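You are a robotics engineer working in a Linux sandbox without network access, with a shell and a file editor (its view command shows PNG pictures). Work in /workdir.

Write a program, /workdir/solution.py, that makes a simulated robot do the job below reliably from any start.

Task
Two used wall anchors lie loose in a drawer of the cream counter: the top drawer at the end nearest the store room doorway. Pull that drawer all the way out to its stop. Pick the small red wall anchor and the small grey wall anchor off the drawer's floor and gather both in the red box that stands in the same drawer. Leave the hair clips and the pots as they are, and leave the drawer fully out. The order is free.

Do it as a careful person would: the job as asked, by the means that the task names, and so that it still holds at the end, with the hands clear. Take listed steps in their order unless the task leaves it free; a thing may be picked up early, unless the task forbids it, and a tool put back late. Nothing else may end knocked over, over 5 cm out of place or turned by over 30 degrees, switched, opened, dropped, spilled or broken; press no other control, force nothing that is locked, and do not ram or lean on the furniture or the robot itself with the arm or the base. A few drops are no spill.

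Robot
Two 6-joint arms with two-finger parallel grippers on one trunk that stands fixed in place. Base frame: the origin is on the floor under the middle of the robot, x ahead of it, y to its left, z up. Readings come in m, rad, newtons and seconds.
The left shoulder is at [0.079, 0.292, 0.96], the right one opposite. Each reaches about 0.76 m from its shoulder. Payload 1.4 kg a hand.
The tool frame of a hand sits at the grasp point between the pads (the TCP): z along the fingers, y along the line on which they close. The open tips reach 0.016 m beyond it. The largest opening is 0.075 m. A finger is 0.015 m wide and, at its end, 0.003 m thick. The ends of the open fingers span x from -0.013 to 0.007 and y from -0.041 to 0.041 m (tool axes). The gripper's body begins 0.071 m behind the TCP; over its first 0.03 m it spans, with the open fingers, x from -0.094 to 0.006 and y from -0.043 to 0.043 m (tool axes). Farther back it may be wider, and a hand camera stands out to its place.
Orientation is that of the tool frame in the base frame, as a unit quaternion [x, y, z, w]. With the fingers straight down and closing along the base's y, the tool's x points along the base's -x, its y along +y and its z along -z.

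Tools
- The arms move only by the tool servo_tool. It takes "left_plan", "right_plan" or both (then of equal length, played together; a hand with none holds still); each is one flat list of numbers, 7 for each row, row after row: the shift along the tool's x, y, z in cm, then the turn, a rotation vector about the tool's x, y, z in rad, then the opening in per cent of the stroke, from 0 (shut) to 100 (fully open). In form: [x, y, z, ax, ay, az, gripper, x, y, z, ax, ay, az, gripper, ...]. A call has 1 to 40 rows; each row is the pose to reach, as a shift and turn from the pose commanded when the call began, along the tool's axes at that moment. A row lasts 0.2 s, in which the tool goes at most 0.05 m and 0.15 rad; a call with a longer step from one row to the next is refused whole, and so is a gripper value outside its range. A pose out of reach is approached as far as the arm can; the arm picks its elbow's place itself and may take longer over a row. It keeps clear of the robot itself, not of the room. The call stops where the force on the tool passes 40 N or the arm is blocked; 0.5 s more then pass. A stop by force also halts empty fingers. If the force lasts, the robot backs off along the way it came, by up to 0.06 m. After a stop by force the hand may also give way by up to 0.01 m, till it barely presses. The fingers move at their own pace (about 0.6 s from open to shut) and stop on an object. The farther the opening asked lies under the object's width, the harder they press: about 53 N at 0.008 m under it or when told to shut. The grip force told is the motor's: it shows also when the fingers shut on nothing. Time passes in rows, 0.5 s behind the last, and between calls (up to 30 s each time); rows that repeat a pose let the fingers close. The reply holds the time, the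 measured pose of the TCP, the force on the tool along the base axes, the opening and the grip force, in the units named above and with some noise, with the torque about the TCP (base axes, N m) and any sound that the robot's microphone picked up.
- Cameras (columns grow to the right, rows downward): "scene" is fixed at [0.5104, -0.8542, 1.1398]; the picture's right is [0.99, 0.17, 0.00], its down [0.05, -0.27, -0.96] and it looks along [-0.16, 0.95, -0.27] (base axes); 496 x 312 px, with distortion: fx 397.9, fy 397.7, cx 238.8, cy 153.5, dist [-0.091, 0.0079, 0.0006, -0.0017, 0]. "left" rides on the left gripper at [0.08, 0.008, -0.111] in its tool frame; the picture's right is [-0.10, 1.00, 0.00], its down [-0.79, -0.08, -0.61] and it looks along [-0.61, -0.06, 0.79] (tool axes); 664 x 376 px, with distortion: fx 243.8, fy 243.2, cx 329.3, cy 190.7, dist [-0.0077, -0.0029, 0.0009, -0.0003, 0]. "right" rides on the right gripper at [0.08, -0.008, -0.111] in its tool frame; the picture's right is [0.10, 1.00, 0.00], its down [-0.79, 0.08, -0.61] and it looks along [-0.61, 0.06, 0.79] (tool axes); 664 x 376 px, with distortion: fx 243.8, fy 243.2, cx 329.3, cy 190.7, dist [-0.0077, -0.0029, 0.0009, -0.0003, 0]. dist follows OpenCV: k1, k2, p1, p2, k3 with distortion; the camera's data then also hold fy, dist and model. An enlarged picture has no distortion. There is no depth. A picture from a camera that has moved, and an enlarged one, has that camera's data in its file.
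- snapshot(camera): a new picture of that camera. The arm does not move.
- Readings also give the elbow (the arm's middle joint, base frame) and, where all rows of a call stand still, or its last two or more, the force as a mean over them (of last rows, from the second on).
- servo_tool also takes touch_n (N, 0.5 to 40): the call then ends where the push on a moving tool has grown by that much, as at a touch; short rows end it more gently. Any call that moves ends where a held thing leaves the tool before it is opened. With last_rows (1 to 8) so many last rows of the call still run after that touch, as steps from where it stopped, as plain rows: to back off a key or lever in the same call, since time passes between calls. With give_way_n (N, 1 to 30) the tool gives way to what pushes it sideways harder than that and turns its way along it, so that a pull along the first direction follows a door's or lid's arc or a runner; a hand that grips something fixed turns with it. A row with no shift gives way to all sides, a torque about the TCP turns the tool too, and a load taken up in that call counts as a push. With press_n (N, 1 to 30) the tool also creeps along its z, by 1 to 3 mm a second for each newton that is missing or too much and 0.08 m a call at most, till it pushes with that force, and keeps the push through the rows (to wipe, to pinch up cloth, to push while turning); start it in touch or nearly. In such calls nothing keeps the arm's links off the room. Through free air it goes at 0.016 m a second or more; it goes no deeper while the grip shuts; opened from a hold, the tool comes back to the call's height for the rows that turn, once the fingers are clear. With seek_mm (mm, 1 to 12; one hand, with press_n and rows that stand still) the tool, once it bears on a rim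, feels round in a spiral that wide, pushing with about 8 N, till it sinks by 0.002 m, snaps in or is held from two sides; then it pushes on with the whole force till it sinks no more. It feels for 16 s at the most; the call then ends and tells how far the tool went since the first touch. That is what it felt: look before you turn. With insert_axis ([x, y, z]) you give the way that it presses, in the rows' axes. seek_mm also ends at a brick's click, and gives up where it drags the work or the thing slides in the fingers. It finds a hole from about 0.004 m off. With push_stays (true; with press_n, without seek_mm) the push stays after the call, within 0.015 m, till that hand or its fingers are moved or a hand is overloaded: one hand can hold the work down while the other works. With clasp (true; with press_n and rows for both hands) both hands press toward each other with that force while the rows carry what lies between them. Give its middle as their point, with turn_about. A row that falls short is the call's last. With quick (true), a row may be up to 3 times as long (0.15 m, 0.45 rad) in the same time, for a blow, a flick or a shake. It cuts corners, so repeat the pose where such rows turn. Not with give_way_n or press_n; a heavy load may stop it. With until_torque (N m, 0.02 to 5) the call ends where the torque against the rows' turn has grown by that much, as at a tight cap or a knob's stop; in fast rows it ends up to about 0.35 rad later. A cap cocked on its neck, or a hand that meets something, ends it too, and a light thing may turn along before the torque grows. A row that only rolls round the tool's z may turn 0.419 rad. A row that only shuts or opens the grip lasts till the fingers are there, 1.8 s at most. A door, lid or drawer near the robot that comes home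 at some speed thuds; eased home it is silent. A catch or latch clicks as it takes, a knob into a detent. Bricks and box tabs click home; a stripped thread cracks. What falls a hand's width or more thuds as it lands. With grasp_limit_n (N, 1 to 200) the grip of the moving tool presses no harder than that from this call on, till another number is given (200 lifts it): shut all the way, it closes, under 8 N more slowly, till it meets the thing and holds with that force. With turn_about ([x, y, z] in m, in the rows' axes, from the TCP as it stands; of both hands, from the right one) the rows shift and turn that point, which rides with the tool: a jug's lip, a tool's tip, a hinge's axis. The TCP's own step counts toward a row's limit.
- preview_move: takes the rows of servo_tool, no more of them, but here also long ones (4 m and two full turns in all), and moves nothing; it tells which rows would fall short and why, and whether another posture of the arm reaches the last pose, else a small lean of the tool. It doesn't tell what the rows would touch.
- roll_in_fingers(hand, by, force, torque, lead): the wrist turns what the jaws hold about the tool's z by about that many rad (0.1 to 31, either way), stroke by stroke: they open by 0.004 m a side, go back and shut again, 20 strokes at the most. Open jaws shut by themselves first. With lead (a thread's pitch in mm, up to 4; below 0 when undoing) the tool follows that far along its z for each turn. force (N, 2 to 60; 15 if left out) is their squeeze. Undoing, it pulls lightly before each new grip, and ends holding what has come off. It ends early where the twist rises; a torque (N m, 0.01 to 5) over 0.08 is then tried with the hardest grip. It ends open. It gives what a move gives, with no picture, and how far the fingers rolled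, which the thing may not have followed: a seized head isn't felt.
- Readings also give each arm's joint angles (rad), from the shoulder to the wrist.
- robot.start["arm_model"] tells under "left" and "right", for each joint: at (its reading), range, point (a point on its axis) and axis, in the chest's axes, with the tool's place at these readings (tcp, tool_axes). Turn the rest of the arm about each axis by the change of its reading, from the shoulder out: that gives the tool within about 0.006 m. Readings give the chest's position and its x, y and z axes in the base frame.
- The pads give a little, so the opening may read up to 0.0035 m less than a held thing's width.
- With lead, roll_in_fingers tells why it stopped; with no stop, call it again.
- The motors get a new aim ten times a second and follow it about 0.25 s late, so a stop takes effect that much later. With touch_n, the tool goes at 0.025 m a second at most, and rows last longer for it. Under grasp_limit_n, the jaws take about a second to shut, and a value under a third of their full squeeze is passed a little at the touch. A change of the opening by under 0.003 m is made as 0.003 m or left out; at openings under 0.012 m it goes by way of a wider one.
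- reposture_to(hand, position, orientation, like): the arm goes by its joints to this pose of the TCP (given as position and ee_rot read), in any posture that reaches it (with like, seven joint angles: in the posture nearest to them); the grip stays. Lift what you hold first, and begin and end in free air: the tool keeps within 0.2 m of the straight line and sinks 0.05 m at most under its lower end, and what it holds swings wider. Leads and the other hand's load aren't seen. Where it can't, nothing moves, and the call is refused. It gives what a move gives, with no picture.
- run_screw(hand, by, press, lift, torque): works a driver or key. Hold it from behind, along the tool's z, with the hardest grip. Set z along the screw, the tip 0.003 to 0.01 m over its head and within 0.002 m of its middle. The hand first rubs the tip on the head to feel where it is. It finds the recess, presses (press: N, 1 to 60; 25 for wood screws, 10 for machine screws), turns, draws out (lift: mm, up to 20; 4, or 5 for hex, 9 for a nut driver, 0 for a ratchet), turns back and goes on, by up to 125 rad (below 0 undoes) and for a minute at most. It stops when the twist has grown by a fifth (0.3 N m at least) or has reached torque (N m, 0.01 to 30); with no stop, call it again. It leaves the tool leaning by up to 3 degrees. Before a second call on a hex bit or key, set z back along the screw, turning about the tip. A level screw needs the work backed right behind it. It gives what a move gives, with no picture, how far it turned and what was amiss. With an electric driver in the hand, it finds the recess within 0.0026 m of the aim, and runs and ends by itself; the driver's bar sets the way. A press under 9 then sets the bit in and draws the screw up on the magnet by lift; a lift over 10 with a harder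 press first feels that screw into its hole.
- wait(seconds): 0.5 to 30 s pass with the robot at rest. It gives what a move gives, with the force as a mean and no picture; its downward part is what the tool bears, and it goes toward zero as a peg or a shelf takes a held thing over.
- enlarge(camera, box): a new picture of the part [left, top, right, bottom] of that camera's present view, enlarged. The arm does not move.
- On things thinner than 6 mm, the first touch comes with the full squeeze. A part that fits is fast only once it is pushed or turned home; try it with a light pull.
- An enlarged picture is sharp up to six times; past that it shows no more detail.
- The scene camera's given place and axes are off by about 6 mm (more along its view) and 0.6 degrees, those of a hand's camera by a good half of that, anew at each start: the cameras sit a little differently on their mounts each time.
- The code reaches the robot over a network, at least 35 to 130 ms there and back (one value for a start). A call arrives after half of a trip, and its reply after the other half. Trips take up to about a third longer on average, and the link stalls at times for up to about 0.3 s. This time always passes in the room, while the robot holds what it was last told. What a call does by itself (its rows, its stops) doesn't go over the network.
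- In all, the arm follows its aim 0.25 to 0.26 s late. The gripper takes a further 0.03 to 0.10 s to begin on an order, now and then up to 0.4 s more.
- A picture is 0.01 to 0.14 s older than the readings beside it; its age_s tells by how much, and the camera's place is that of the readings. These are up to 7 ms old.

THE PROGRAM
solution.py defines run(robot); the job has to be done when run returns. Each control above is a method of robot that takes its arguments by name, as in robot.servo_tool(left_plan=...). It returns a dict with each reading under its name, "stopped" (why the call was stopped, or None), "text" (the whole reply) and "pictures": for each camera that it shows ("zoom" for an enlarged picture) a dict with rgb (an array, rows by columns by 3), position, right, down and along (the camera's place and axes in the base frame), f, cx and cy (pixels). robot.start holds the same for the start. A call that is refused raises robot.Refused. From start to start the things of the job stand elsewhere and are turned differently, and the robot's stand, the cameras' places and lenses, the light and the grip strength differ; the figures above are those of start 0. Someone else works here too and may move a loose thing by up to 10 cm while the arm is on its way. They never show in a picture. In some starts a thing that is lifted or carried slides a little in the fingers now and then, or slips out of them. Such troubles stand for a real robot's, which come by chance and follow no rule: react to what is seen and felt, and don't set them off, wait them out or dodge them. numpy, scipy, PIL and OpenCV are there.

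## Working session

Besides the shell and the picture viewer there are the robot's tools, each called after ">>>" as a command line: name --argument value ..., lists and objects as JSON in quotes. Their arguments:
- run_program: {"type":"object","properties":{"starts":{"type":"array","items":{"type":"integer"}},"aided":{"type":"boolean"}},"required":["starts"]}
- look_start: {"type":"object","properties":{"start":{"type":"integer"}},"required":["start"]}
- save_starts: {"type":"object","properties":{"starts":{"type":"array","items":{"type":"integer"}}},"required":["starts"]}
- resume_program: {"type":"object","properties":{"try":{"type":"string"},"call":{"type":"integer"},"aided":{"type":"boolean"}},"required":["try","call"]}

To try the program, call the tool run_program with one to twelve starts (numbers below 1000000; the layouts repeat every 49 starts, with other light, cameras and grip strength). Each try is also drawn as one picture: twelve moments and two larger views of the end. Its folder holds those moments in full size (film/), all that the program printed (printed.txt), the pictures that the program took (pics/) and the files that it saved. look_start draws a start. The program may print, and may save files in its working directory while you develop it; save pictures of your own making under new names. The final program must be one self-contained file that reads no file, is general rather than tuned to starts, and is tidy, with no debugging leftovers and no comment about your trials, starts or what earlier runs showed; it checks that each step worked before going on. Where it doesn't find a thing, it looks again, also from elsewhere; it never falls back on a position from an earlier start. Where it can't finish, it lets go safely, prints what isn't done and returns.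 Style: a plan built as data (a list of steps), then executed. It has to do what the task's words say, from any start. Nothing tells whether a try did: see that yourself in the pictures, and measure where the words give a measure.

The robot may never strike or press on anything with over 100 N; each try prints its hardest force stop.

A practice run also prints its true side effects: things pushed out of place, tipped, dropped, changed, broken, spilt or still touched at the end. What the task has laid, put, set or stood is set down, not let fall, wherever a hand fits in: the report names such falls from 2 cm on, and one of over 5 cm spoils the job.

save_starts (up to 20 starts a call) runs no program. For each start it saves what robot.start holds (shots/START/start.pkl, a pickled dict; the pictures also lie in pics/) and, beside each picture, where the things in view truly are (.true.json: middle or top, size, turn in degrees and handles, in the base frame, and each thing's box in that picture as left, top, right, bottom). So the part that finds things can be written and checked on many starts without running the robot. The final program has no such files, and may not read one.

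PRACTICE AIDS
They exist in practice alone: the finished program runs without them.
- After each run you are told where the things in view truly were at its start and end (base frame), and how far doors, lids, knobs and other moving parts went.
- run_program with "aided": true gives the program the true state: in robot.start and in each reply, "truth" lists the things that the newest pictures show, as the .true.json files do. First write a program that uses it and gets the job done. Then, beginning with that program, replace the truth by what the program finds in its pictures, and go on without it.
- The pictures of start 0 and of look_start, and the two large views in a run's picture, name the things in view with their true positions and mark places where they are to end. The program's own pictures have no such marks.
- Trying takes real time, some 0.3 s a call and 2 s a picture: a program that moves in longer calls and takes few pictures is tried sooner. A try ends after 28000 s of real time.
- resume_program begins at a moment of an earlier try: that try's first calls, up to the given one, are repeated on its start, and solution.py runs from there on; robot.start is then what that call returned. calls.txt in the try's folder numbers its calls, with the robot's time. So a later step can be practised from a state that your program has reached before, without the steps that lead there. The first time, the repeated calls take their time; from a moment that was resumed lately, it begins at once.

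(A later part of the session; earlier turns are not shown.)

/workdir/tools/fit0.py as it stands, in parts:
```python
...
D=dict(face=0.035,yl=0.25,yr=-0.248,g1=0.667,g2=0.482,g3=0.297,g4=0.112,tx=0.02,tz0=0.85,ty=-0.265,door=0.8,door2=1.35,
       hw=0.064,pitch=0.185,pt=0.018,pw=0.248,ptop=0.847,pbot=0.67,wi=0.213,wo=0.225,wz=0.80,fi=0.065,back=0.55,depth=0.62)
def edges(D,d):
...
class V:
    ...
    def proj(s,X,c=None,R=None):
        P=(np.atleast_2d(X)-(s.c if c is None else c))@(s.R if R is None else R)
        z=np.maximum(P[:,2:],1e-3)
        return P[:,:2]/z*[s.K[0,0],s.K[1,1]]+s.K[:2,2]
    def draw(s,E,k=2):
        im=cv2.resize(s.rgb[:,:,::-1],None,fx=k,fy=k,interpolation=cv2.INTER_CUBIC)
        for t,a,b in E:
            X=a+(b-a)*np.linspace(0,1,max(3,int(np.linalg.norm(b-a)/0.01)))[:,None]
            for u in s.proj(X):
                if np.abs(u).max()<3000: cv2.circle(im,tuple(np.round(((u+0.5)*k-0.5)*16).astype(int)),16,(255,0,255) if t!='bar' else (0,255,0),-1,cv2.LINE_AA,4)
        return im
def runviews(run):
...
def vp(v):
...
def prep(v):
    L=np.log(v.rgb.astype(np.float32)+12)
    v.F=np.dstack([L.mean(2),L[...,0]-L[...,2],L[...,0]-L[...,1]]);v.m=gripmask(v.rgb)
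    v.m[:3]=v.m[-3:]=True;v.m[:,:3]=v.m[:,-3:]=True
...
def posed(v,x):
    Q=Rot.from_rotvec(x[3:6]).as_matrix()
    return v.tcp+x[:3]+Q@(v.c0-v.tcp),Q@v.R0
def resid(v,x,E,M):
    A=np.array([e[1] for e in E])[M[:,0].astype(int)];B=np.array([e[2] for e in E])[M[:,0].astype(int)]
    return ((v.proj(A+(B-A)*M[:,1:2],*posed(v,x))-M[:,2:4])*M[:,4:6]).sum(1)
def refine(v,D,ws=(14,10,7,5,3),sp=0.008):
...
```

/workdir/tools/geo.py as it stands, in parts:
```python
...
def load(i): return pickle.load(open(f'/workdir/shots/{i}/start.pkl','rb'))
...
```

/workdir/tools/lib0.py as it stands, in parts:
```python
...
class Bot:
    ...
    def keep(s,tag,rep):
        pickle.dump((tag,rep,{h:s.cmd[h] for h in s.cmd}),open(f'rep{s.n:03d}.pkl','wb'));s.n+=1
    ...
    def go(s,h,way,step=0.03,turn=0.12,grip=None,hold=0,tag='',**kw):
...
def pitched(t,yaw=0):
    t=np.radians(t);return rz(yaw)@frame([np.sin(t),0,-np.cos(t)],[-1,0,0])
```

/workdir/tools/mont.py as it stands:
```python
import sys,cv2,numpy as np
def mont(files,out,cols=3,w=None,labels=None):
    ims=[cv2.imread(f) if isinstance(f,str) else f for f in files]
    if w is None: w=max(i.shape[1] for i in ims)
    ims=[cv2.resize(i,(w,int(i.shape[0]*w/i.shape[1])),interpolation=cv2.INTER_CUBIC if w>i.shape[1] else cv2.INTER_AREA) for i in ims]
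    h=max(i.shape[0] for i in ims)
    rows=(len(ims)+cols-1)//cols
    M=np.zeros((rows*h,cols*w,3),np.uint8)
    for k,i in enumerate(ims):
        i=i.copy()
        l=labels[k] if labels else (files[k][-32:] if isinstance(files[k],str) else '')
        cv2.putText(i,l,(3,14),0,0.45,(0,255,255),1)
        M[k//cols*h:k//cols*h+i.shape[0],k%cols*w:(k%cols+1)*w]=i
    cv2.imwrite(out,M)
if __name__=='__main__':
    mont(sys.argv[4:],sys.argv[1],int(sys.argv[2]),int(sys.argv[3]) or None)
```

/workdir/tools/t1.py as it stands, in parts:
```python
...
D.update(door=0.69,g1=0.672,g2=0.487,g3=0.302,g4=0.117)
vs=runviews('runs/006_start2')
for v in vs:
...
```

View /workdir/view/a.png

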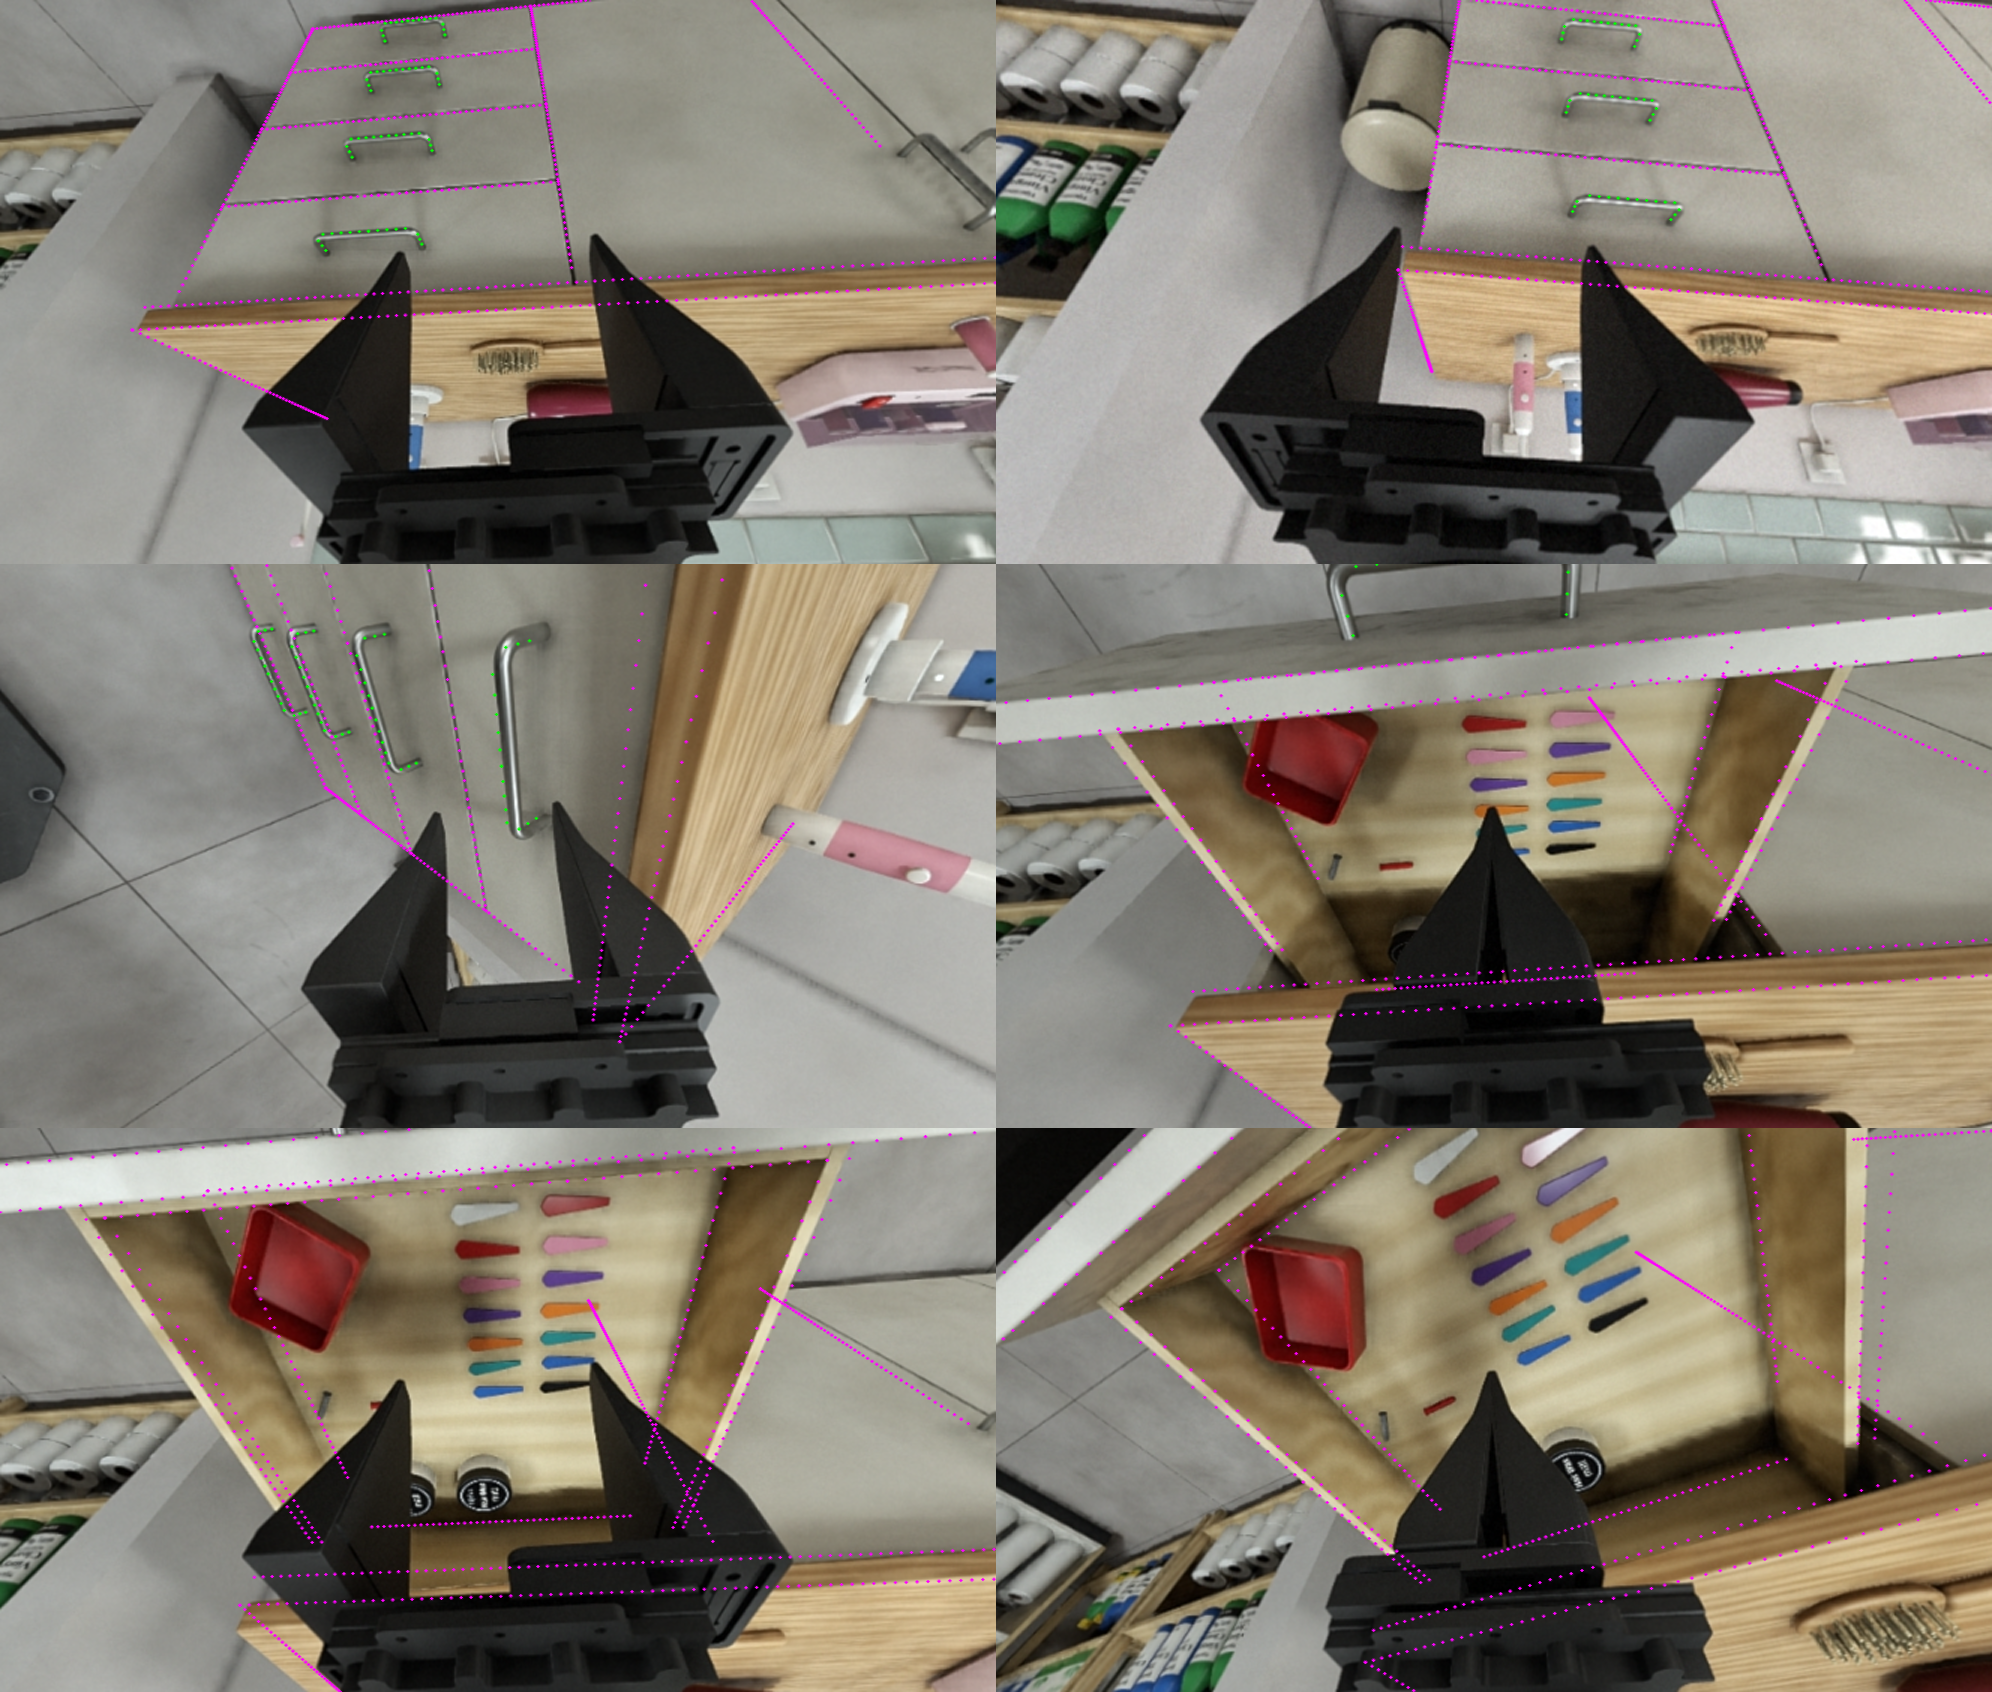

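```bash
cd /workdir; cat > tools/t2.py <<'E'
import sys;sys.path.insert(0,'tools')
from fit0 import *
from mont import mont
D.update(door=0.75,g1=0.672,g2=0.487,g3=0.302,g4=0.117)
vs=runviews('runs/006_start2');vs=[vs[i] for i in [2,3,4,8,9,10]]
for v in vs:
    prep(v);v.w0=vp(v);v.x=np.r_[0,0,0,v.w0]
# closed: 0 wood,1 topedge,2 topend,3 vgap,4 door,5-7 gaps,8 bottom,9 right end,10 bar,11 leg+,12 leg-,13..
# open: 5 panel out,6 panel in,7 bar, 8 leg+,9 end+,10 wi+,11 wo+,12 floor+,13 leg-,14 end-,15 wi-,16 wo-,17 floor-,18 front floor,19 front top,20 back floor
P={0:{0:[(146,312),(574,286),(990,263)],1:[(138,327)],2:[(139,329),(268,400)],3:[(532,10),(574,282)],4:[(779,0),(925,140)],5:[(226,204),(556,180)],6:[(265,127),(545,104)],7:[(295,71),(536,49)],8:[(360,23),(580,2)],9:[(300,58),(226,204)],10:[(335,236),(405,231)],11:[(421,246)],12:[(325,252)],13:[(360,141),(420,137)],16:[(380,73),(430,69)]},
1:{0:[(1405,251),(1990,294)],1:[(1403,270),(1990,314)],2:[(1403,270),(1432,378)],3:[(1714,2),(1828,280)],5:[(1438,143),(1782,173)],6:[(1452,61),(1748,89)],9:[(1460,2),(1421,245)],10:[(1590,202),(1665,206)],11:[(1674,222)],12:[(1573,214)],13:[(1580,98),(1645,103)]},
2:{0:[(679,567),(633,865)],1:[(757,567),(690,850)],5:[(429,567),(485,905)],10:[(504,670),(515,810)],11:[(545,631),(525,636)],12:[(545,822)],13:[(360,650),(390,755)],9:[(330,790),(410,850)]},
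3:{0:[(1194,997),(1990,945)],1:[(1176,1027),(1990,972)],2:[(1176,1029),(1310,1127)],5:[(1000,702),(1990,608)],6:[(1000,742),(1990,654)],8:[(1571,612)],13:[(1348,635)],10:[(1835,668),(1712,915)],11:[(1852,668),(1728,915)],15:[(1122,732),(1285,950)],16:[(1105,735),(1268,950)],12:[(1722,682),(1668,870)],4:[(1845,690),(1990,748)]},
4:{0:[(250,1603),(990,1557)],1:[(238,1632)],2:[(238,1634),(315,1690)],5:[(0,1167),(700,1130)],6:[(0,1215),(990,1133)],10:[(828,1158),(695,1460)],11:[(842,1152),(705,1465)],15:[(88,1220),(290,1500)],16:[(68,1210),(280,1510)],12:[(727,1180),(676,1410)],17:[(205,1220),(340,1462)],19:[(88,1220),(828,1158)],20:[(420,1535),(600,1522)],4:[(790,1298),(985,1415)]},
5:{0:[(1612,1572),(1990,1452)],5:[(1000,1283),(1165,1130)],6:[(1000,1338),(1250,1135)],10:[(1846,1135),(1846,1445)],11:[(1867,1135),(1858,1445)],15:[(1122,1307),(1400,1540)],16:[(1100,1301),(1390,1550)],19:[(1122,1307),(1365,1132)],18:[(1225,1270),(1410,1135)],17:[(1225,1270),(1380,1450)],12:[(1740,1140),(1775,1420)],20:[(1600,1520),(1780,1455)]}}
O={4:[((0.432,-0.109,0.7),None)],3:[((0.432,-0.109,0.7),(1396,866)),((0.427,-0.182,0.7),(1335,867)),((0.425,0.092,0.7),(1571,848)),((0.305,0.093,0.7),(1580,749))],
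   5:[((0.432,-0.109,0.7),(1440,1406)),((0.427,-0.182,0.7),(1384,1426)),((0.425,0.092,0.7),(1619,1314)),((0.425,0.017,0.7),(1543,1350)),((0.305,0.016,0.7),(1485,1233))]}
del O[4]
keys=[k for k in D if k not in('door2','depth','pbot','pw')]
def px(i,u): return (np.array(u,float)-[996*(i%2),564*(i//2)]+0.5)/1.5-0.5
def f(z):
    DD=dict(D,**dict(zip(keys,z[36:])));r=[]
    for i,v in enumerate(vs):
        x=z[6*i:6*i+6];E=edges(DD,v.d);c,R=posed(v,x);Ki=np.linalg.inv(v.K)
        for e,us in P[i].items():
            n=np.cross(E[e][1]-c,E[e][2]-c)@R@Ki;n/=np.hypot(n[0],n[1])
            r+=[n@[*px(i,u),1] for u in us]
        for X,u in O.get(i,[]):
            X=np.array(X)-[0.545,0,0]+[0.39-v.d,0,0]
            r+=list(v.proj(X,c,R)[0]-px(i,u))
        r+=list(x[:3]/0.008)+list((x[3:]-v.w0)/0.01)
    return np.r_[r,(z[36:]-[D[k] for k in keys])/0.03]
s=least_squares(f,np.r_[np.concatenate([v.x for v in vs]),[D[k] for k in keys]],x_scale=0.01,loss='soft_l1')
print(np.round(s.fun,1))
DD=dict(D,**dict(zip(keys,s.x[36:].round(4).tolist())));print(DD)
for i,v in enumerate(vs): v.x=s.x[6*i:6*i+6];v.c,v.R=posed(v,v.x);print(v.x[:3]*1000,np.degrees(v.x[3:]))
mont([v.draw(edges(DD,v.d),1.5) for v in vs],'view/a.png',2)
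E
python3 tools/t2.py
```

```text
[ 1.6 -0.1 -0.1 -1.2 -2.6  4.  -0.3  0.4  0.9 -1.2  0.3  0.2 -0.2  0.2 -0.2  0.1 -0.4  0.3  0.5 -0.4  0.4  0.1  0.6 -0.2  0.2  0.8 -1.  -0.6  0.1  0.5 -1.3  0.3  0.2 -0.2 -0.2 -1.2 -0.8 -0.5  0.1
  2.7 -0.8  0.2 -0.1  0.2 -0.1  0.   0.2  0.   2.   0.6 -0.7 -0.2  0.5 -0.1  0.4 -0.3 -0.3  0.2  0.   0.1 -1.   0.1  0.1  4.3 -0.  -0.8  0.1 -0.2  0.1  0.1 -0.2  0.4  0.   0.3 -0.5  0.9  1.9 -2.3
  1.4  0.1  0.2  0.2 -0.1  0.2 -2.8 -2.1  0.2 -0.3 -0.4 -0.3  1.   0.1  0.8 -0.6  1.6 -0.6 -1.8 -0.7 -0.3  0.7  3.4  2.7 -0.7 -0.1  0.2  0.3 -0.1 -1.3  0.2  0.  -0.1  0.1 -0.9  0.4  1.3 -0.7  2.9
 -0.2  0.7  2.   1.4  4.1  2.1 -1.6 -0.2 14.7 -0.1 -0.4 -0.4  5.   3.3  3.6  1.7 -5.  -0.8 -1.1 -1.2 -9.4  0.5 -7.5 -0.6 -1.6  0.6 -0.4 -1.4  2.2  0.3  1.9 -0.9  0.4 -0.8 -0.2  3.8 -0.6  0.1 -0.2
 -2.7  1.2 -0.1 -1.5 -0.1 -0.8  1.2 -6.8  0.3 -2.1 -2.9  2.2  1.5  1.  -6.1 -0.4  0.2 -0.   1.3 -1.4  2.1  0.   1.7  1.8  0.8  0.3  2.5 -0.2  2.1 -0.   0.   0.3 -0.4  5.1  0.1 -0.7  0.  -0.   0.
 -0.4 -0.4 -0.5 -0.6 -0.3  0.2  0.3  0.   0.  -0.  -0.  -0.  -0.  -0.1 -0.2 -0.  -0.3]
{'face': 0.0363, 'yl': 0.2496, 'yr': -0.2467, 'g1': 0.6612, 'g2': 0.4746, 'g3': 0.2883, 'g4': 0.0992, 'tx': 0.0121, 'tz0': 0.8553, 'ty': -0.2558, 'door': 0.751, 'door2': 1.35, 'hw': 0.0641, 'pitch': 0.1836, 'pt': 0.0169, 'pw': 0.248, 'ptop': 0.8463, 'pbot': 0.67, 'wi': 0.2118, 'wo': 0.2217, 'wz': 0.7931, 'fi': 0.0644, 'back': 0.5413, 'depth': 0.62}
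[  0.9991   4.0708 -10.3112] [-1.0229  4.1264  0.7294]
[ 2.969  -2.7273 -2.3704] [-0.613  -1.0849 -1.6689]
[  7.4462  14.8805 -18.4777] [ 1.203   3.8152 -0.2795]
[ 3.372  10.6555 -5.9675] [1.1035 4.0735 1.6586]
[ 2.6641 15.5304 -7.5267] [0.9924 3.368  1.8319]
[ 0.3959  2.6929 -3.0579] [2.3454 3.5325 2.1344]
```

```bash
cd /workdir; cat >> tools/t2.py <<'E'
r=list(s.fun)
for i in range(6):
    print(i,{e:[round(float(r.pop(0)),1) for u in us] for e,us in P[i].items()},[(round(float(r.pop(0)),1),round(float(r.pop(0)),1)) for _ in O.get(i,[])]);[r.pop(0) for _ in range(6)]
E
python3 tools/t2.py | tail -6
```

```text
0 {0: [1.6, -0.1, -0.1], 1: [-1.2], 2: [-2.6, 4.0], 3: [-0.3, 0.4], 4: [0.9, -1.2], 5: [0.3, 0.2], 6: [-0.2, 0.2], 7: [-0.2, 0.1], 8: [-0.4, 0.3], 9: [0.5, -0.4], 10: [0.4, 0.1], 11: [0.6], 12: [-0.2], 13: [0.2, 0.8], 16: [-1.0, -0.6]} []
1 {0: [-0.2, -1.2], 1: [-0.8, -0.5], 2: [0.1, 2.7], 3: [-0.8, 0.2], 5: [-0.1, 0.2], 6: [-0.1, 0.0], 9: [0.2, 0.0], 10: [2.0, 0.6], 11: [-0.7], 12: [-0.2], 13: [0.5, -0.1]} []
2 {0: [-1.0, 0.1], 1: [0.1, 4.3], 5: [-0.0, -0.8], 10: [0.1, -0.2], 11: [0.1, 0.1], 12: [-0.2], 13: [0.4, 0.0], 9: [0.3, -0.5]} []
3 {0: [0.2, -0.1], 1: [0.2, -2.8], 2: [-2.1, 0.2], 5: [-0.3, -0.4], 6: [-0.3, 1.0], 8: [0.1], 13: [0.8], 10: [-0.6, 1.6], 11: [-0.6, -1.8], 15: [-0.7, -0.3], 16: [0.7, 3.4], 12: [2.7, -0.7], 4: [-0.1, 0.2]} [(0.3, -0.1), (-1.3, 0.2), (0.0, -0.1), (0.1, -0.9)]
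4 {0: [2.0, 1.4], 1: [4.1], 2: [2.1, -1.6], 5: [-0.2, 14.7], 6: [-0.1, -0.4], 10: [-0.4, 5.0], 11: [3.3, 3.6], 15: [1.7, -5.0], 16: [-0.8, -1.1], 12: [-1.2, -9.4], 17: [0.5, -7.5], 19: [-0.6, -1.6], 20: [0.6, -0.4], 4: [-1.4, 2.2]} []
5 {0: [3.8, -0.6], 5: [0.1, -0.2], 6: [-2.7, 1.2], 10: [-0.1, -1.5], 11: [-0.1, -0.8], 15: [1.2, -6.8], 16: [0.3, -2.1], 19: [-2.9, 2.2], 18: [1.5, 1.0], 17: [-6.1, -0.4], 12: [0.2, -0.0], 20: [1.3, -1.4]} [(2.1, 0.0), (1.7, 1.8), (0.8, 0.3), (2.5, -0.2), (2.1, -0.0)]
```

View /workdir/view/a.png

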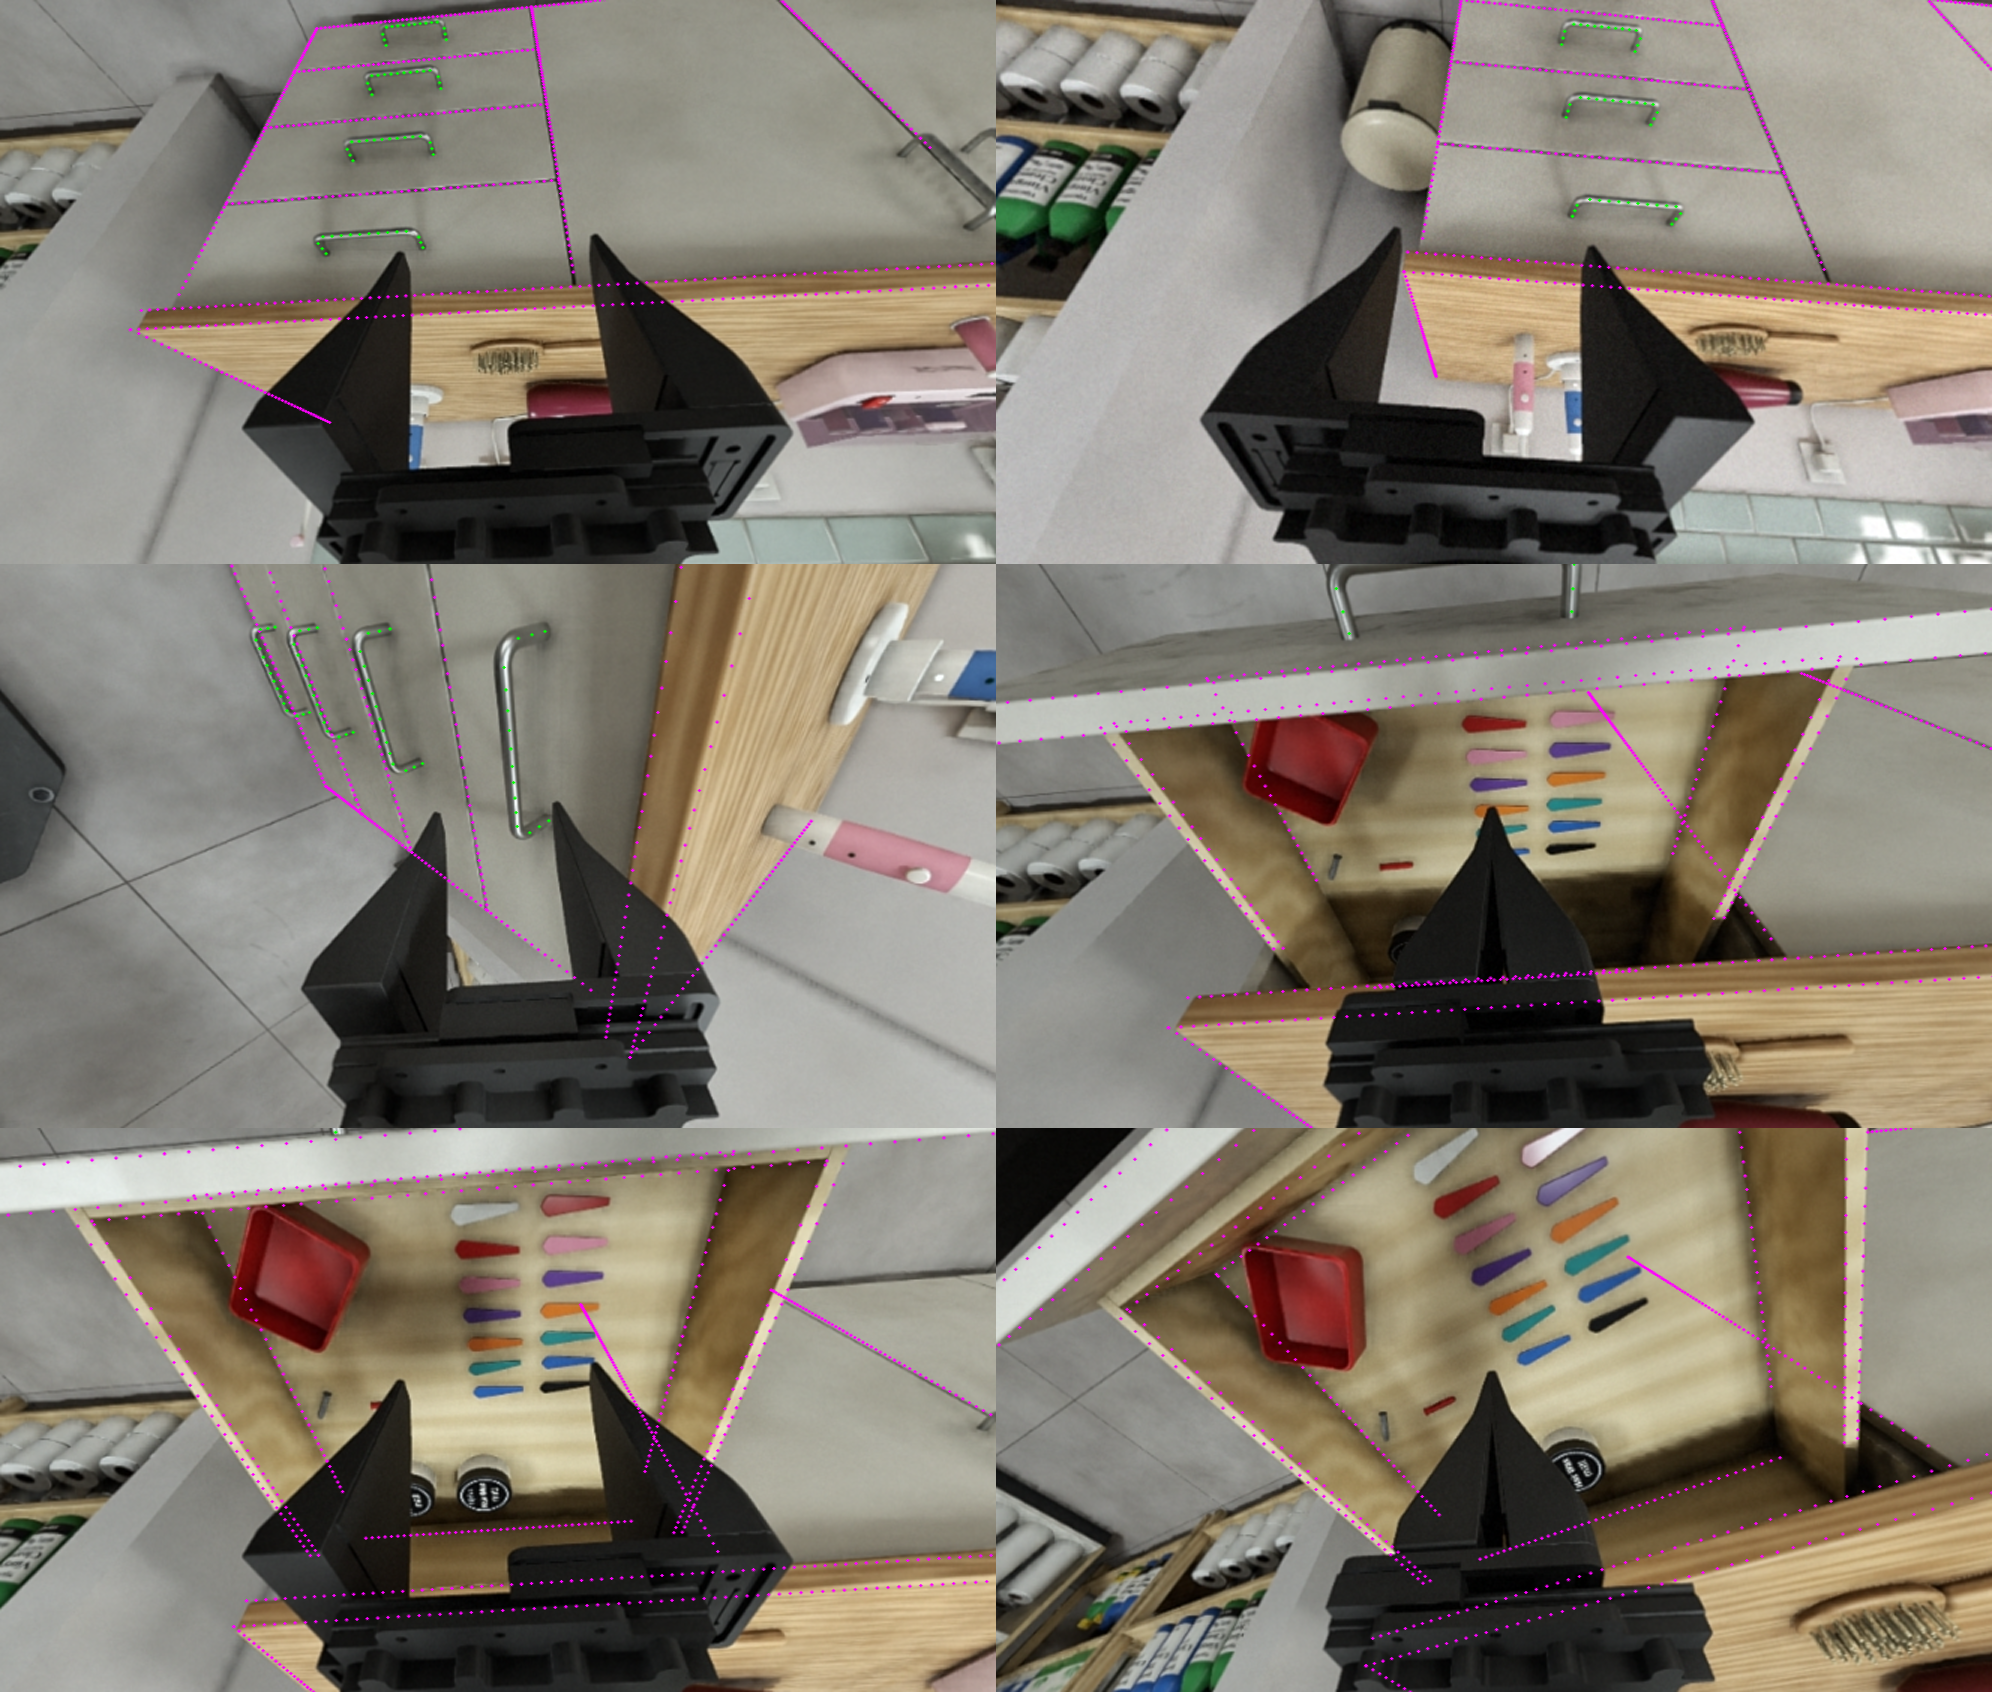

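```bash
cd /workdir; cat > tools/t3.py <<'E'
import sys;sys.path.insert(0,'tools')
from fit0 import *
from mont import mont
from scipy.sparse import lil_matrix
D.update({'face': 0.0363, 'yl': 0.2496, 'yr': -0.2467, 'g1': 0.6612, 'g2': 0.4746, 'g3': 0.2883, 'g4': 0.0992, 'tx': 0.0121, 'tz0': 0.8553, 'ty': -0.2558, 'door': 0.751, 'door2': 1.35, 'hw': 0.0641, 'pitch': 0.1836, 'pt': 0.0169, 'pw': 0.248, 'ptop': 0.8463, 'pbot': 0.67, 'wi': 0.2118, 'wo': 0.2217, 'wz': 0.7931, 'fi': 0.0644, 'back': 0.5413, 'depth': 0.62})
vs=[v for s in [2,4,20,15] for v in runviews(f'runs/006_start{s}') if v.w>0.02 or v.d>0.1]
for v in vs:
    prep(v);v.w0=vp(v);v.x=np.r_[0,0,0,v.w0];v.e=refine(v,D,(24,18,14,10,7,5,3),0.012)
keys=[k for k in D if k not in('door2','depth','pbot')]
for it in range(6):
    use=[v for v in vs if v.e<0.8]
    # Gauss-Newton with Schur-free dense solve
    n=len(use);H=np.zeros((6*n+len(keys),)*2);g=np.zeros(len(H))
    for i,v in enumerate(use):
        E=edges(D,v.d);r=resid(v,v.x,E,v.M);w=v.M[:,6]**2/(1+(r/0.7)**2)
        J=[(resid(v,v.x+1e-5*e,E,v.M)-r)/1e-5 for e in np.eye(6)]+[(resid(v,v.x,edges(dict(D,**{k:D[k]+1e-5}),v.d),v.M)-r)/1e-5 for k in keys]
        J=np.array(J).T;ix=np.r_[6*i:6*i+6,6*n:len(H)]
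        H[np.ix_(ix,ix)]+=J.T@(J*w[:,None]);g[ix]+=J.T@(w*r)
        H[ix[:3],ix[:3]]+=1/0.01**2;g[ix[:3]]+=v.x[:3]/0.01**2
    H+=np.eye(len(H))*1/0.02**2
    s=-np.linalg.solve(H,g)
    for i,v in enumerate(use): v.x=v.x+s[6*i:6*i+6]
    for k,x in zip(keys,s[6*n:]): D[k]=round(float(D[k]+x),4)
    for v in vs: v.w0=v.x[3:].copy();v.e=refine(v,D,(7,4,3),0.012)
    print(len(use),np.mean([v.e for v in use]),D)
for v in vs: print(v.name,'%.2f'%v.e,len(v.M),(v.A@v.x[:3]*1000).round(1),np.degrees(v.A@v.x[3:]).round(1))
pickle.dump((D,vs),open('view/t3.pkl','wb'))
E
python3 tools/t3.py
```

```text
44 0.24780554597088134 {'face': 0.0348, 'yl': 0.2502, 'yr': -0.2479, 'g1': 0.6632, 'g2': 0.4762, 'g3': 0.2888, 'g4': 0.0996, 'tx': 0.0134, 'tz0': 0.8549, 'ty': -0.2585, 'door': 0.7508, 'door2': 1.35, 'hw': 0.0643, 'pitch': 0.1861, 'pt': 0.0174, 'pw': 0.2489, 'ptop': 0.8473, 'pbot': 0.67, 'wi': 0.2125, 'wo': 0.2227, 'wz': 0.7948, 'fi': 0.0626, 'back': 0.5403, 'depth': 0.62}
44 0.22253417873156442 {'face': 0.0339, 'yl': 0.2503, 'yr': -0.2482, 'g1': 0.6641, 'g2': 0.4767, 'g3': 0.2891, 'g4': 0.0997, 'tx': 0.014, 'tz0': 0.8547, 'ty': -0.2595, 'door': 0.751, 'door2': 1.35, 'hw': 0.0644, 'pitch': 0.1878, 'pt': 0.0177, 'pw': 0.2494, 'ptop': 0.8471, 'pbot': 0.67, 'wi': 0.213, 'wo': 0.2233, 'wz': 0.7954, 'fi': 0.0616, 'back': 0.5397, 'depth': 0.62}
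44 0.2159735792019169 {'face': 0.0334, 'yl': 0.2503, 'yr': -0.2483, 'g1': 0.6646, 'g2': 0.477, 'g3': 0.2894, 'g4': 0.1, 'tx': 0.0144, 'tz0': 0.8546, 'ty': -0.26, 'door': 0.7511, 'door2': 1.35, 'hw': 0.0645, 'pitch': 0.1887, 'pt': 0.0178, 'pw': 0.2497, 'ptop': 0.8473, 'pbot': 0.67, 'wi': 0.2133, 'wo': 0.2236, 'wz': 0.7957, 'fi': 0.0611, 'back': 0.5395, 'depth': 0.62}
44 0.2194302940546237 {'face': 0.0331, 'yl': 0.2504, 'yr': -0.2484, 'g1': 0.6648, 'g2': 0.4771, 'g3': 0.2895, 'g4': 0.1, 'tx': 0.0147, 'tz0': 0.8545, 'ty': -0.2604, 'door': 0.7512, 'door2': 1.35, 'hw': 0.0646, 'pitch': 0.1892, 'pt': 0.0178, 'pw': 0.2498, 'ptop': 0.8475, 'pbot': 0.67, 'wi': 0.2135, 'wo': 0.2238, 'wz': 0.7958, 'fi': 0.0608, 'back': 0.5394, 'depth': 0.62}
44 0.21735345285198396 {'face': 0.033, 'yl': 0.2504, 'yr': -0.2484, 'g1': 0.6649, 'g2': 0.4772, 'g3': 0.2896, 'g4': 0.1002, 'tx': 0.0148, 'tz0': 0.8544, 'ty': -0.2606, 'door': 0.7512, 'door2': 1.35, 'hw': 0.0646, 'pitch': 0.1894, 'pt': 0.0178, 'pw': 0.2499, 'ptop': 0.8476, 'pbot': 0.67, 'wi': 0.2136, 'wo': 0.2239, 'wz': 0.7958, 'fi': 0.0607, 'back': 0.5394, 'depth': 0.62}
44 0.21846096717764307 {'face': 0.0329, 'yl': 0.2504, 'yr': -0.2484, 'g1': 0.6649, 'g2': 0.4772, 'g3': 0.2896, 'g4': 0.1002, 'tx': 0.0148, 'tz0': 0.8544, 'ty': -0.2606, 'door': 0.7512, 'door2': 1.35, 'hw': 0.0646, 'pitch': 0.1895, 'pt': 0.0178, 'pw': 0.2499, 'ptop': 0.8476, 'pbot': 0.67, 'wi': 0.2136, 'wo': 0.2239, 'wz': 0.7958, 'fi': 0.0607, 'back': 0.5394, 'depth': 0.62}
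/006_start2/rep000.pklright 0.10 170 [-0.7 -1.8  2.3] [-1.5 -1.1 -1.4]
/006_start2/rep000.pklleft 0.13 188 [-0.3  8.1  0.4] [0.5 3.9 2. ]
/006_start2/rep003.pklleft 0.12 244 [-3.8  5.1 -5.4] [-0.8  4.1  0.8]
/006_start2/rep004.pklright 0.12 191 [-2.  -1.2  3.7] [-0.7 -1.  -1.8]
/006_start2/rep007.pklleft 0.23 164 [  5.3  15.3 -14.6] [ 1.1  3.9 -0.2]
/006_start2/rep009.pklleft 0.71 176 [-0.4  3.5 -7. ] [2.4 3.8 0.8]
/006_start2/rep011.pklleft 0.66 114 [  8.   16.6 -21.6] [-0.2  3.8 -0.8]
/006_start2/rep019.pklleft 0.14 298 [-0.4 11.  -2.3] [1.2 3.9 1.7]
/006_start2/rep030.pklleft 0.18 308 [ 1.4 11.9 -2.7] [1.8 3.9 1.9]
/006_start2/rep032.pklleft 0.12 214 [ 1.1 11.9 -1.1] [1.  3.6 2.1]
/006_start2/rep034.pklleft 0.12 151 [-0.7 11.5 -4.2] [0.3 4.3 1.4]
/006_start4/rep000.pklright 0.06 176 [-3.5 -8.5  2.5] [-1.8  1.5  2.9]
/006_start4/rep000.pklleft 0.21 64 [-4.   0.3 -1.6] [-1.6  2.8 -5.4]
/006_start4/rep003.pklleft 0.26 163 [ 0.5  6.8 -3.3] [ 4.6  1.7 -4.6]
/006_start4/rep004.pklright 0.08 164 [-7.6 -5.8 -1.9] [-2.6  1.9  3. ]
/006_start4/rep007.pklleft 0.17 176 [ 5.  -0.6  5.3] [ 5.4  3.8 -4.2]
/006_start4/rep009.pklleft 0.28 180 [ 4.1 -1.6  4.1] [ 5.4  4.5 -3.9]
/006_start4/rep011.pklleft 0.41 164 [6.7 0.9 3.4] [ 4.9  5.  -4.5]
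/006_start4/rep019.pklleft 0.18 279 [-0.  7. -3.] [ 4.   1.5 -5.7]
/006_start4/rep028.pklleft 0.34 155 [-15.7  -3.6   0.4] [ 4.8  0.3 -5.3]
/006_start4/rep030.pklleft 0.22 110 [-14.3  -2.5   9.6] [ 2.8  0.9 -5.7]
/006_start4/rep032.pklleft 0.16 164 [ 0.5  4.1 -1.6] [ 2.9  1.3 -5.4]
006_start20/rep000.pklright 0.47 113 [ 3.5 17.9  7.1] [ 1.4 -1.4  2.9]
006_start20/rep000.pklleft 0.17 180 [-1.1 -0.1 -1.6] [-0.8 -3.  -0.9]
006_start20/rep003.pklleft 0.16 193 [-1.4 -3.6  4.5] [-0.9 -2.4 -1.1]
006_start20/rep004.pklright 0.49 114 [-8.1  8.2 14.5] [-0.7 -1.8  2.7]
006_start20/rep007.pklleft 0.17 161 [-3.   3.3  8. ] [ 0.2 -3.3 -0.8]
006_start20/rep009.pklleft 0.15 166 [0.9 3.7 5.7] [ 0.  -3.  -0.7]
006_start20/rep011.pklleft 0.34 147 [7.9 5.8 1.2] [ 0.1 -2.8 -0.7]
006_start20/rep019.pklleft 0.13 303 [-0.2 -3.7 -0.2] [-0.6 -2.9 -0.9]
006_start20/rep028.pklleft 0.17 211 [ 0.1 -3.3 -1.1] [-0.4 -3.  -1.2]
006_start20/rep030.pklleft 0.15 324 [ 0.9 -2.1 -1.8] [-0.9 -2.8 -1. ]
006_start20/rep032.pklleft 0.37 214 [2.9 4.3 3. ] [-0.8 -1.8 -1.6]
006_start15/rep000.pklright 0.10 146 [-3.6  5.2  3.3] [ 0.9 -4.2 -2.8]
006_start15/rep000.pklleft 0.09 148 [-3.7  8.4 -1.8] [0.1 2.6 1.6]
006_start15/rep003.pklleft 0.09 234 [-4.1  6.1 -4.5] [-0.7  2.7  0.7]
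006_start15/rep004.pklright 0.14 198 [-7.  10.1 10.1] [ 2.9 -3.5 -2.4]
006_start15/rep007.pklleft 0.20 164 [  3.7   5.3 -10.6] [-0.1  2.5  0. ]
006_start15/rep009.pklleft 0.23 184 [  3.1   7.5 -10.4] [-0.5  2.4 -0.1]
006_start15/rep011.pklleft 0.47 154 [-2.   9.7 -7.5] [-0.3  1.9 -0.2]
006_start15/rep019.pklleft 0.12 303 [-3.3  8.2 -4.8] [0.5 2.7 1.3]
006_start15/rep028.pklleft 0.13 330 [-1.9  9.6 -4.3] [0.6 2.8 1.7]
006_start15/rep030.pklleft 0.13 224 [-2.5  7.9 -4.9] [0.5 2.8 1.3]
006_start15/rep032.pklleft 0.14 172 [-2.   7.1 -8.3] [-0.   3.   0.8]
```

```bash
cd /workdir; cat > tools/t4.py <<'E'
import sys;sys.path.insert(0,'tools')
from fit0 import *
D,vs=pickle.load(open('view/t3.pkl','rb'))
def axes(h,q):
    s=1 if h=='left' else -1
    phi=-s*q[0];r=np.array([np.cos(phi),np.sin(phi),0]);n=np.array([-r[1],r[0],0]);U=np.array([0,0,1.])
    d=lambda a:r*np.sin(a)+U*np.cos(a)
    B=np.array([0.06,0.3*s,0.96]);S=B+0.02*r;El=S+0.264*d(q[1]);P=El+0.2522*d(q[1]+q[2]-0.2403);u=d(q[1]+q[2]+q[3]);W=P+0.0739*u
    z=u*np.sin(q[4])-s*n*np.cos(q[4])
    return np.array([B,S,El,P,W,W]),np.array([U,n,n,n,np.cross(n,u),z])
for run in ['start2/','start4/','start20/','start15/']:
    V_=[v for v in vs if run in v.name and v.hand=='left' and v.e<0.3 and len(v.M)>158]
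    Js=[];ys=[]
    for v in V_:
        P,A=axes(v.hand,v.q);tcp=v.o+v.A@v.tcp;TR=v.A@v.TR
        J=np.r_[np.cross(A,tcp-P).T,A.T]
        J=np.c_[J,np.kron(np.eye(2),TR),np.eye(6)]
        Js.append(J);ys.append(np.r_[v.A@v.x[:3],v.A@v.x[3:]])
    W=np.tile([1/0.0015]*3+[1/0.003]*3,len(Js))
    J=np.vstack(Js);y=np.concatenate(ys)
    for name,pr in [('joints',[0.06]*6+[0.0035]*3+[0.006]*3+[1e-5]*6),('joints+base',[0.06]*6+[0.0035]*3+[0.006]*3+[0.01]*3+[0.02]*3),('joints+tool',[0.06]*6+[0.01]*3+[0.04]*3+[1e-5]*6)]:
        x=np.linalg.lstsq(np.r_[J*W[:,None],np.diag(1/np.array(pr))],np.r_[y*W,np.zeros(len(pr))],rcond=None)[0]
        r=(J@x-y).reshape(-1,6)
        print(run,name,len(Js),'dq',np.degrees(x[:6]).round(1),'tool',(x[6:9]*1000).round(1),np.degrees(x[9:12]).round(1),'base',(x[12:15]*1000).round(1),np.degrees(x[15:]).round(1),'rms',(r[:,:3].std(0)*1000).round(1),np.degrees(r[:,3:].std(0)).round(2))
E
python3 tools/t4.py
```

```text
start2/ joints 6 dq [ 2.2  1.5 -1.3  3.7  2.8  0.2] tool [-2.  -0.8  0.4] [-0.3 -0.7  0. ] base [0. 0. 0.] [ 0. -0. -0.] rms [0.5 1.7 1.3] [0.37 0.14 0.17]
start2/ joints+base 6 dq [ 1.6  1.1  1.   2.6  2.8 -1.1] tool [ 0.1  0.9 -0.8] [ 0.1 -0.4 -0. ] base [ 9.7 -1.8  6.9] [ 0.  -1.  -0.7] rms [0.5 0.5 0.8] [0.2  0.17 0.07]
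start2/ joints+tool 6 dq [ 2.3  1.3 -1.2  3.9  2.9 -0. ] tool [-2.7 -1.3  1.4] [-0.4 -0.9  0.4] base [0. 0. 0.] [ 0. -0. -0.] rms [0.6 1.7 1.2] [0.38 0.14 0.15]
start4/ joints 5 dq [-0.6  1.4 -2.9  4.7 -1.8  4.9] tool [-5.7 -3.2  5.4] [ 0.3 -0.3  0.1] base [ 0. -0. -0.] [0. 0. 0.] rms [1.5 1.4 2.9] [0.15 0.22 0.1 ]
start4/ joints+base 5 dq [-0.6 -0.  -0.2  2.9 -1.8  5. ] tool [-1.9 -0.3 -1. ] [ 0.3 -0.5  0.1] base [ 9.  -5.  -3.9] [0.3 0.5 0.1] rms [0.5 0.5 0.3] [0.14 0.19 0.11]
start4/ joints+tool 5 dq [-0.7  0.9 -2.7  5.  -1.9  3.4] tool [-6.9 -3.7  8.1] [ 0.4 -0.4  1.5] base [ 0. -0. -0.] [0. 0. 0.] rms [1.6 1.8 2.5] [0.12 0.23 0.1 ]
start20/ joints 7 dq [ 0.  -2.4  2.8 -3.   0.4  1. ] tool [-2.2 -0.7 -0.3] [-0.1 -0.3  0. ] base [-0. -0. -0.] [-0. -0. -0.] rms [1.6 1.7 2.7] [0.13 0.1  0.1 ]
start20/ joints+base 7 dq [ 0.2 -0.7 -0.  -1.8  0.4  1. ] tool [-3.9 -0.8  0.3] [-0.1 -0.2  0. ] base [-11.2   0.4  -2.7] [ 0.  -0.2 -0.2] rms [0.9 0.5 1.1] [0.11 0.1  0.1 ]
start20/ joints+tool 7 dq [ 0.  -2.5  2.8 -2.9  0.4  0.7] tool [-2.4 -0.5 -0.3] [-0.1 -0.3  0.4] base [-0. -0. -0.] [-0. -0. -0.] rms [1.6 1.7 2.7] [0.14 0.09 0.1 ]
start15/ joints 7 dq [ 0.9  0.8 -0.7  2.4  1.9 -0.7] tool [-1.5  3.4  2.8] [-0.3 -0.2 -0. ] base [0. 0. 0.] [ 0. -0. -0.] rms [0.5 1.  0.5] [0.2  0.13 0.11]
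start15/ joints+base 7 dq [ 0.5  0.6 -0.3  2.1  1.8 -1.8] tool [-0.1  3.6  1.7] [-0.   0.1 -0. ] base [3.6 2.1 0.1] [ 0.5 -0.3 -0.8] rms [0.6 0.8 0.6] [0.12 0.08 0.08]
start15/ joints+tool 7 dq [ 0.9  0.7 -0.6  2.4  1.9 -0.3] tool [-1.7  3.1  3.3] [-0.4 -0.3 -0.3] base [0. 0. 0.] [ 0. -0. -0.] rms [0.5 1.  0.5] [0.19 0.13 0.11]
```

```bash
cd /workdir; cat tools/lib0.py > solution.py; cat >> solution.py <<'E'
def run(robot):
    b=Bot(robot)
    sc=robot.start['pictures']['scene']
    b.go('left',[([0.2,0.45,1.02],pitched(5,30))],tag='park',step=0.04)
    p=np.array([0.36,-0.2,0.93])
    d=p-sc['position'];yaw=np.degrees(np.arctan2(d[1],d[0]))
    for y,g in [(yaw-90,100),(yaw,100),(yaw,30),(yaw-180+5,30)]:
        b.go('right',[(p,pitched(0,y))],tag='y%d'%y,grip=g)
        X=np.array([sc['right'],sc['down'],sc['along']])@(p+[0,0,0.12]-sc['position'])
        u=X[:2]/X[2]*sc['f']+[sc['cx'],sc['cy']]
        b.keep('zoom',robot.enlarge(camera='scene',box=[int(u[0]-100),max(0,int(u[1]-100)),int(u[0]+100),int(u[1]+100)]))
E
```

```text
(no output)
```

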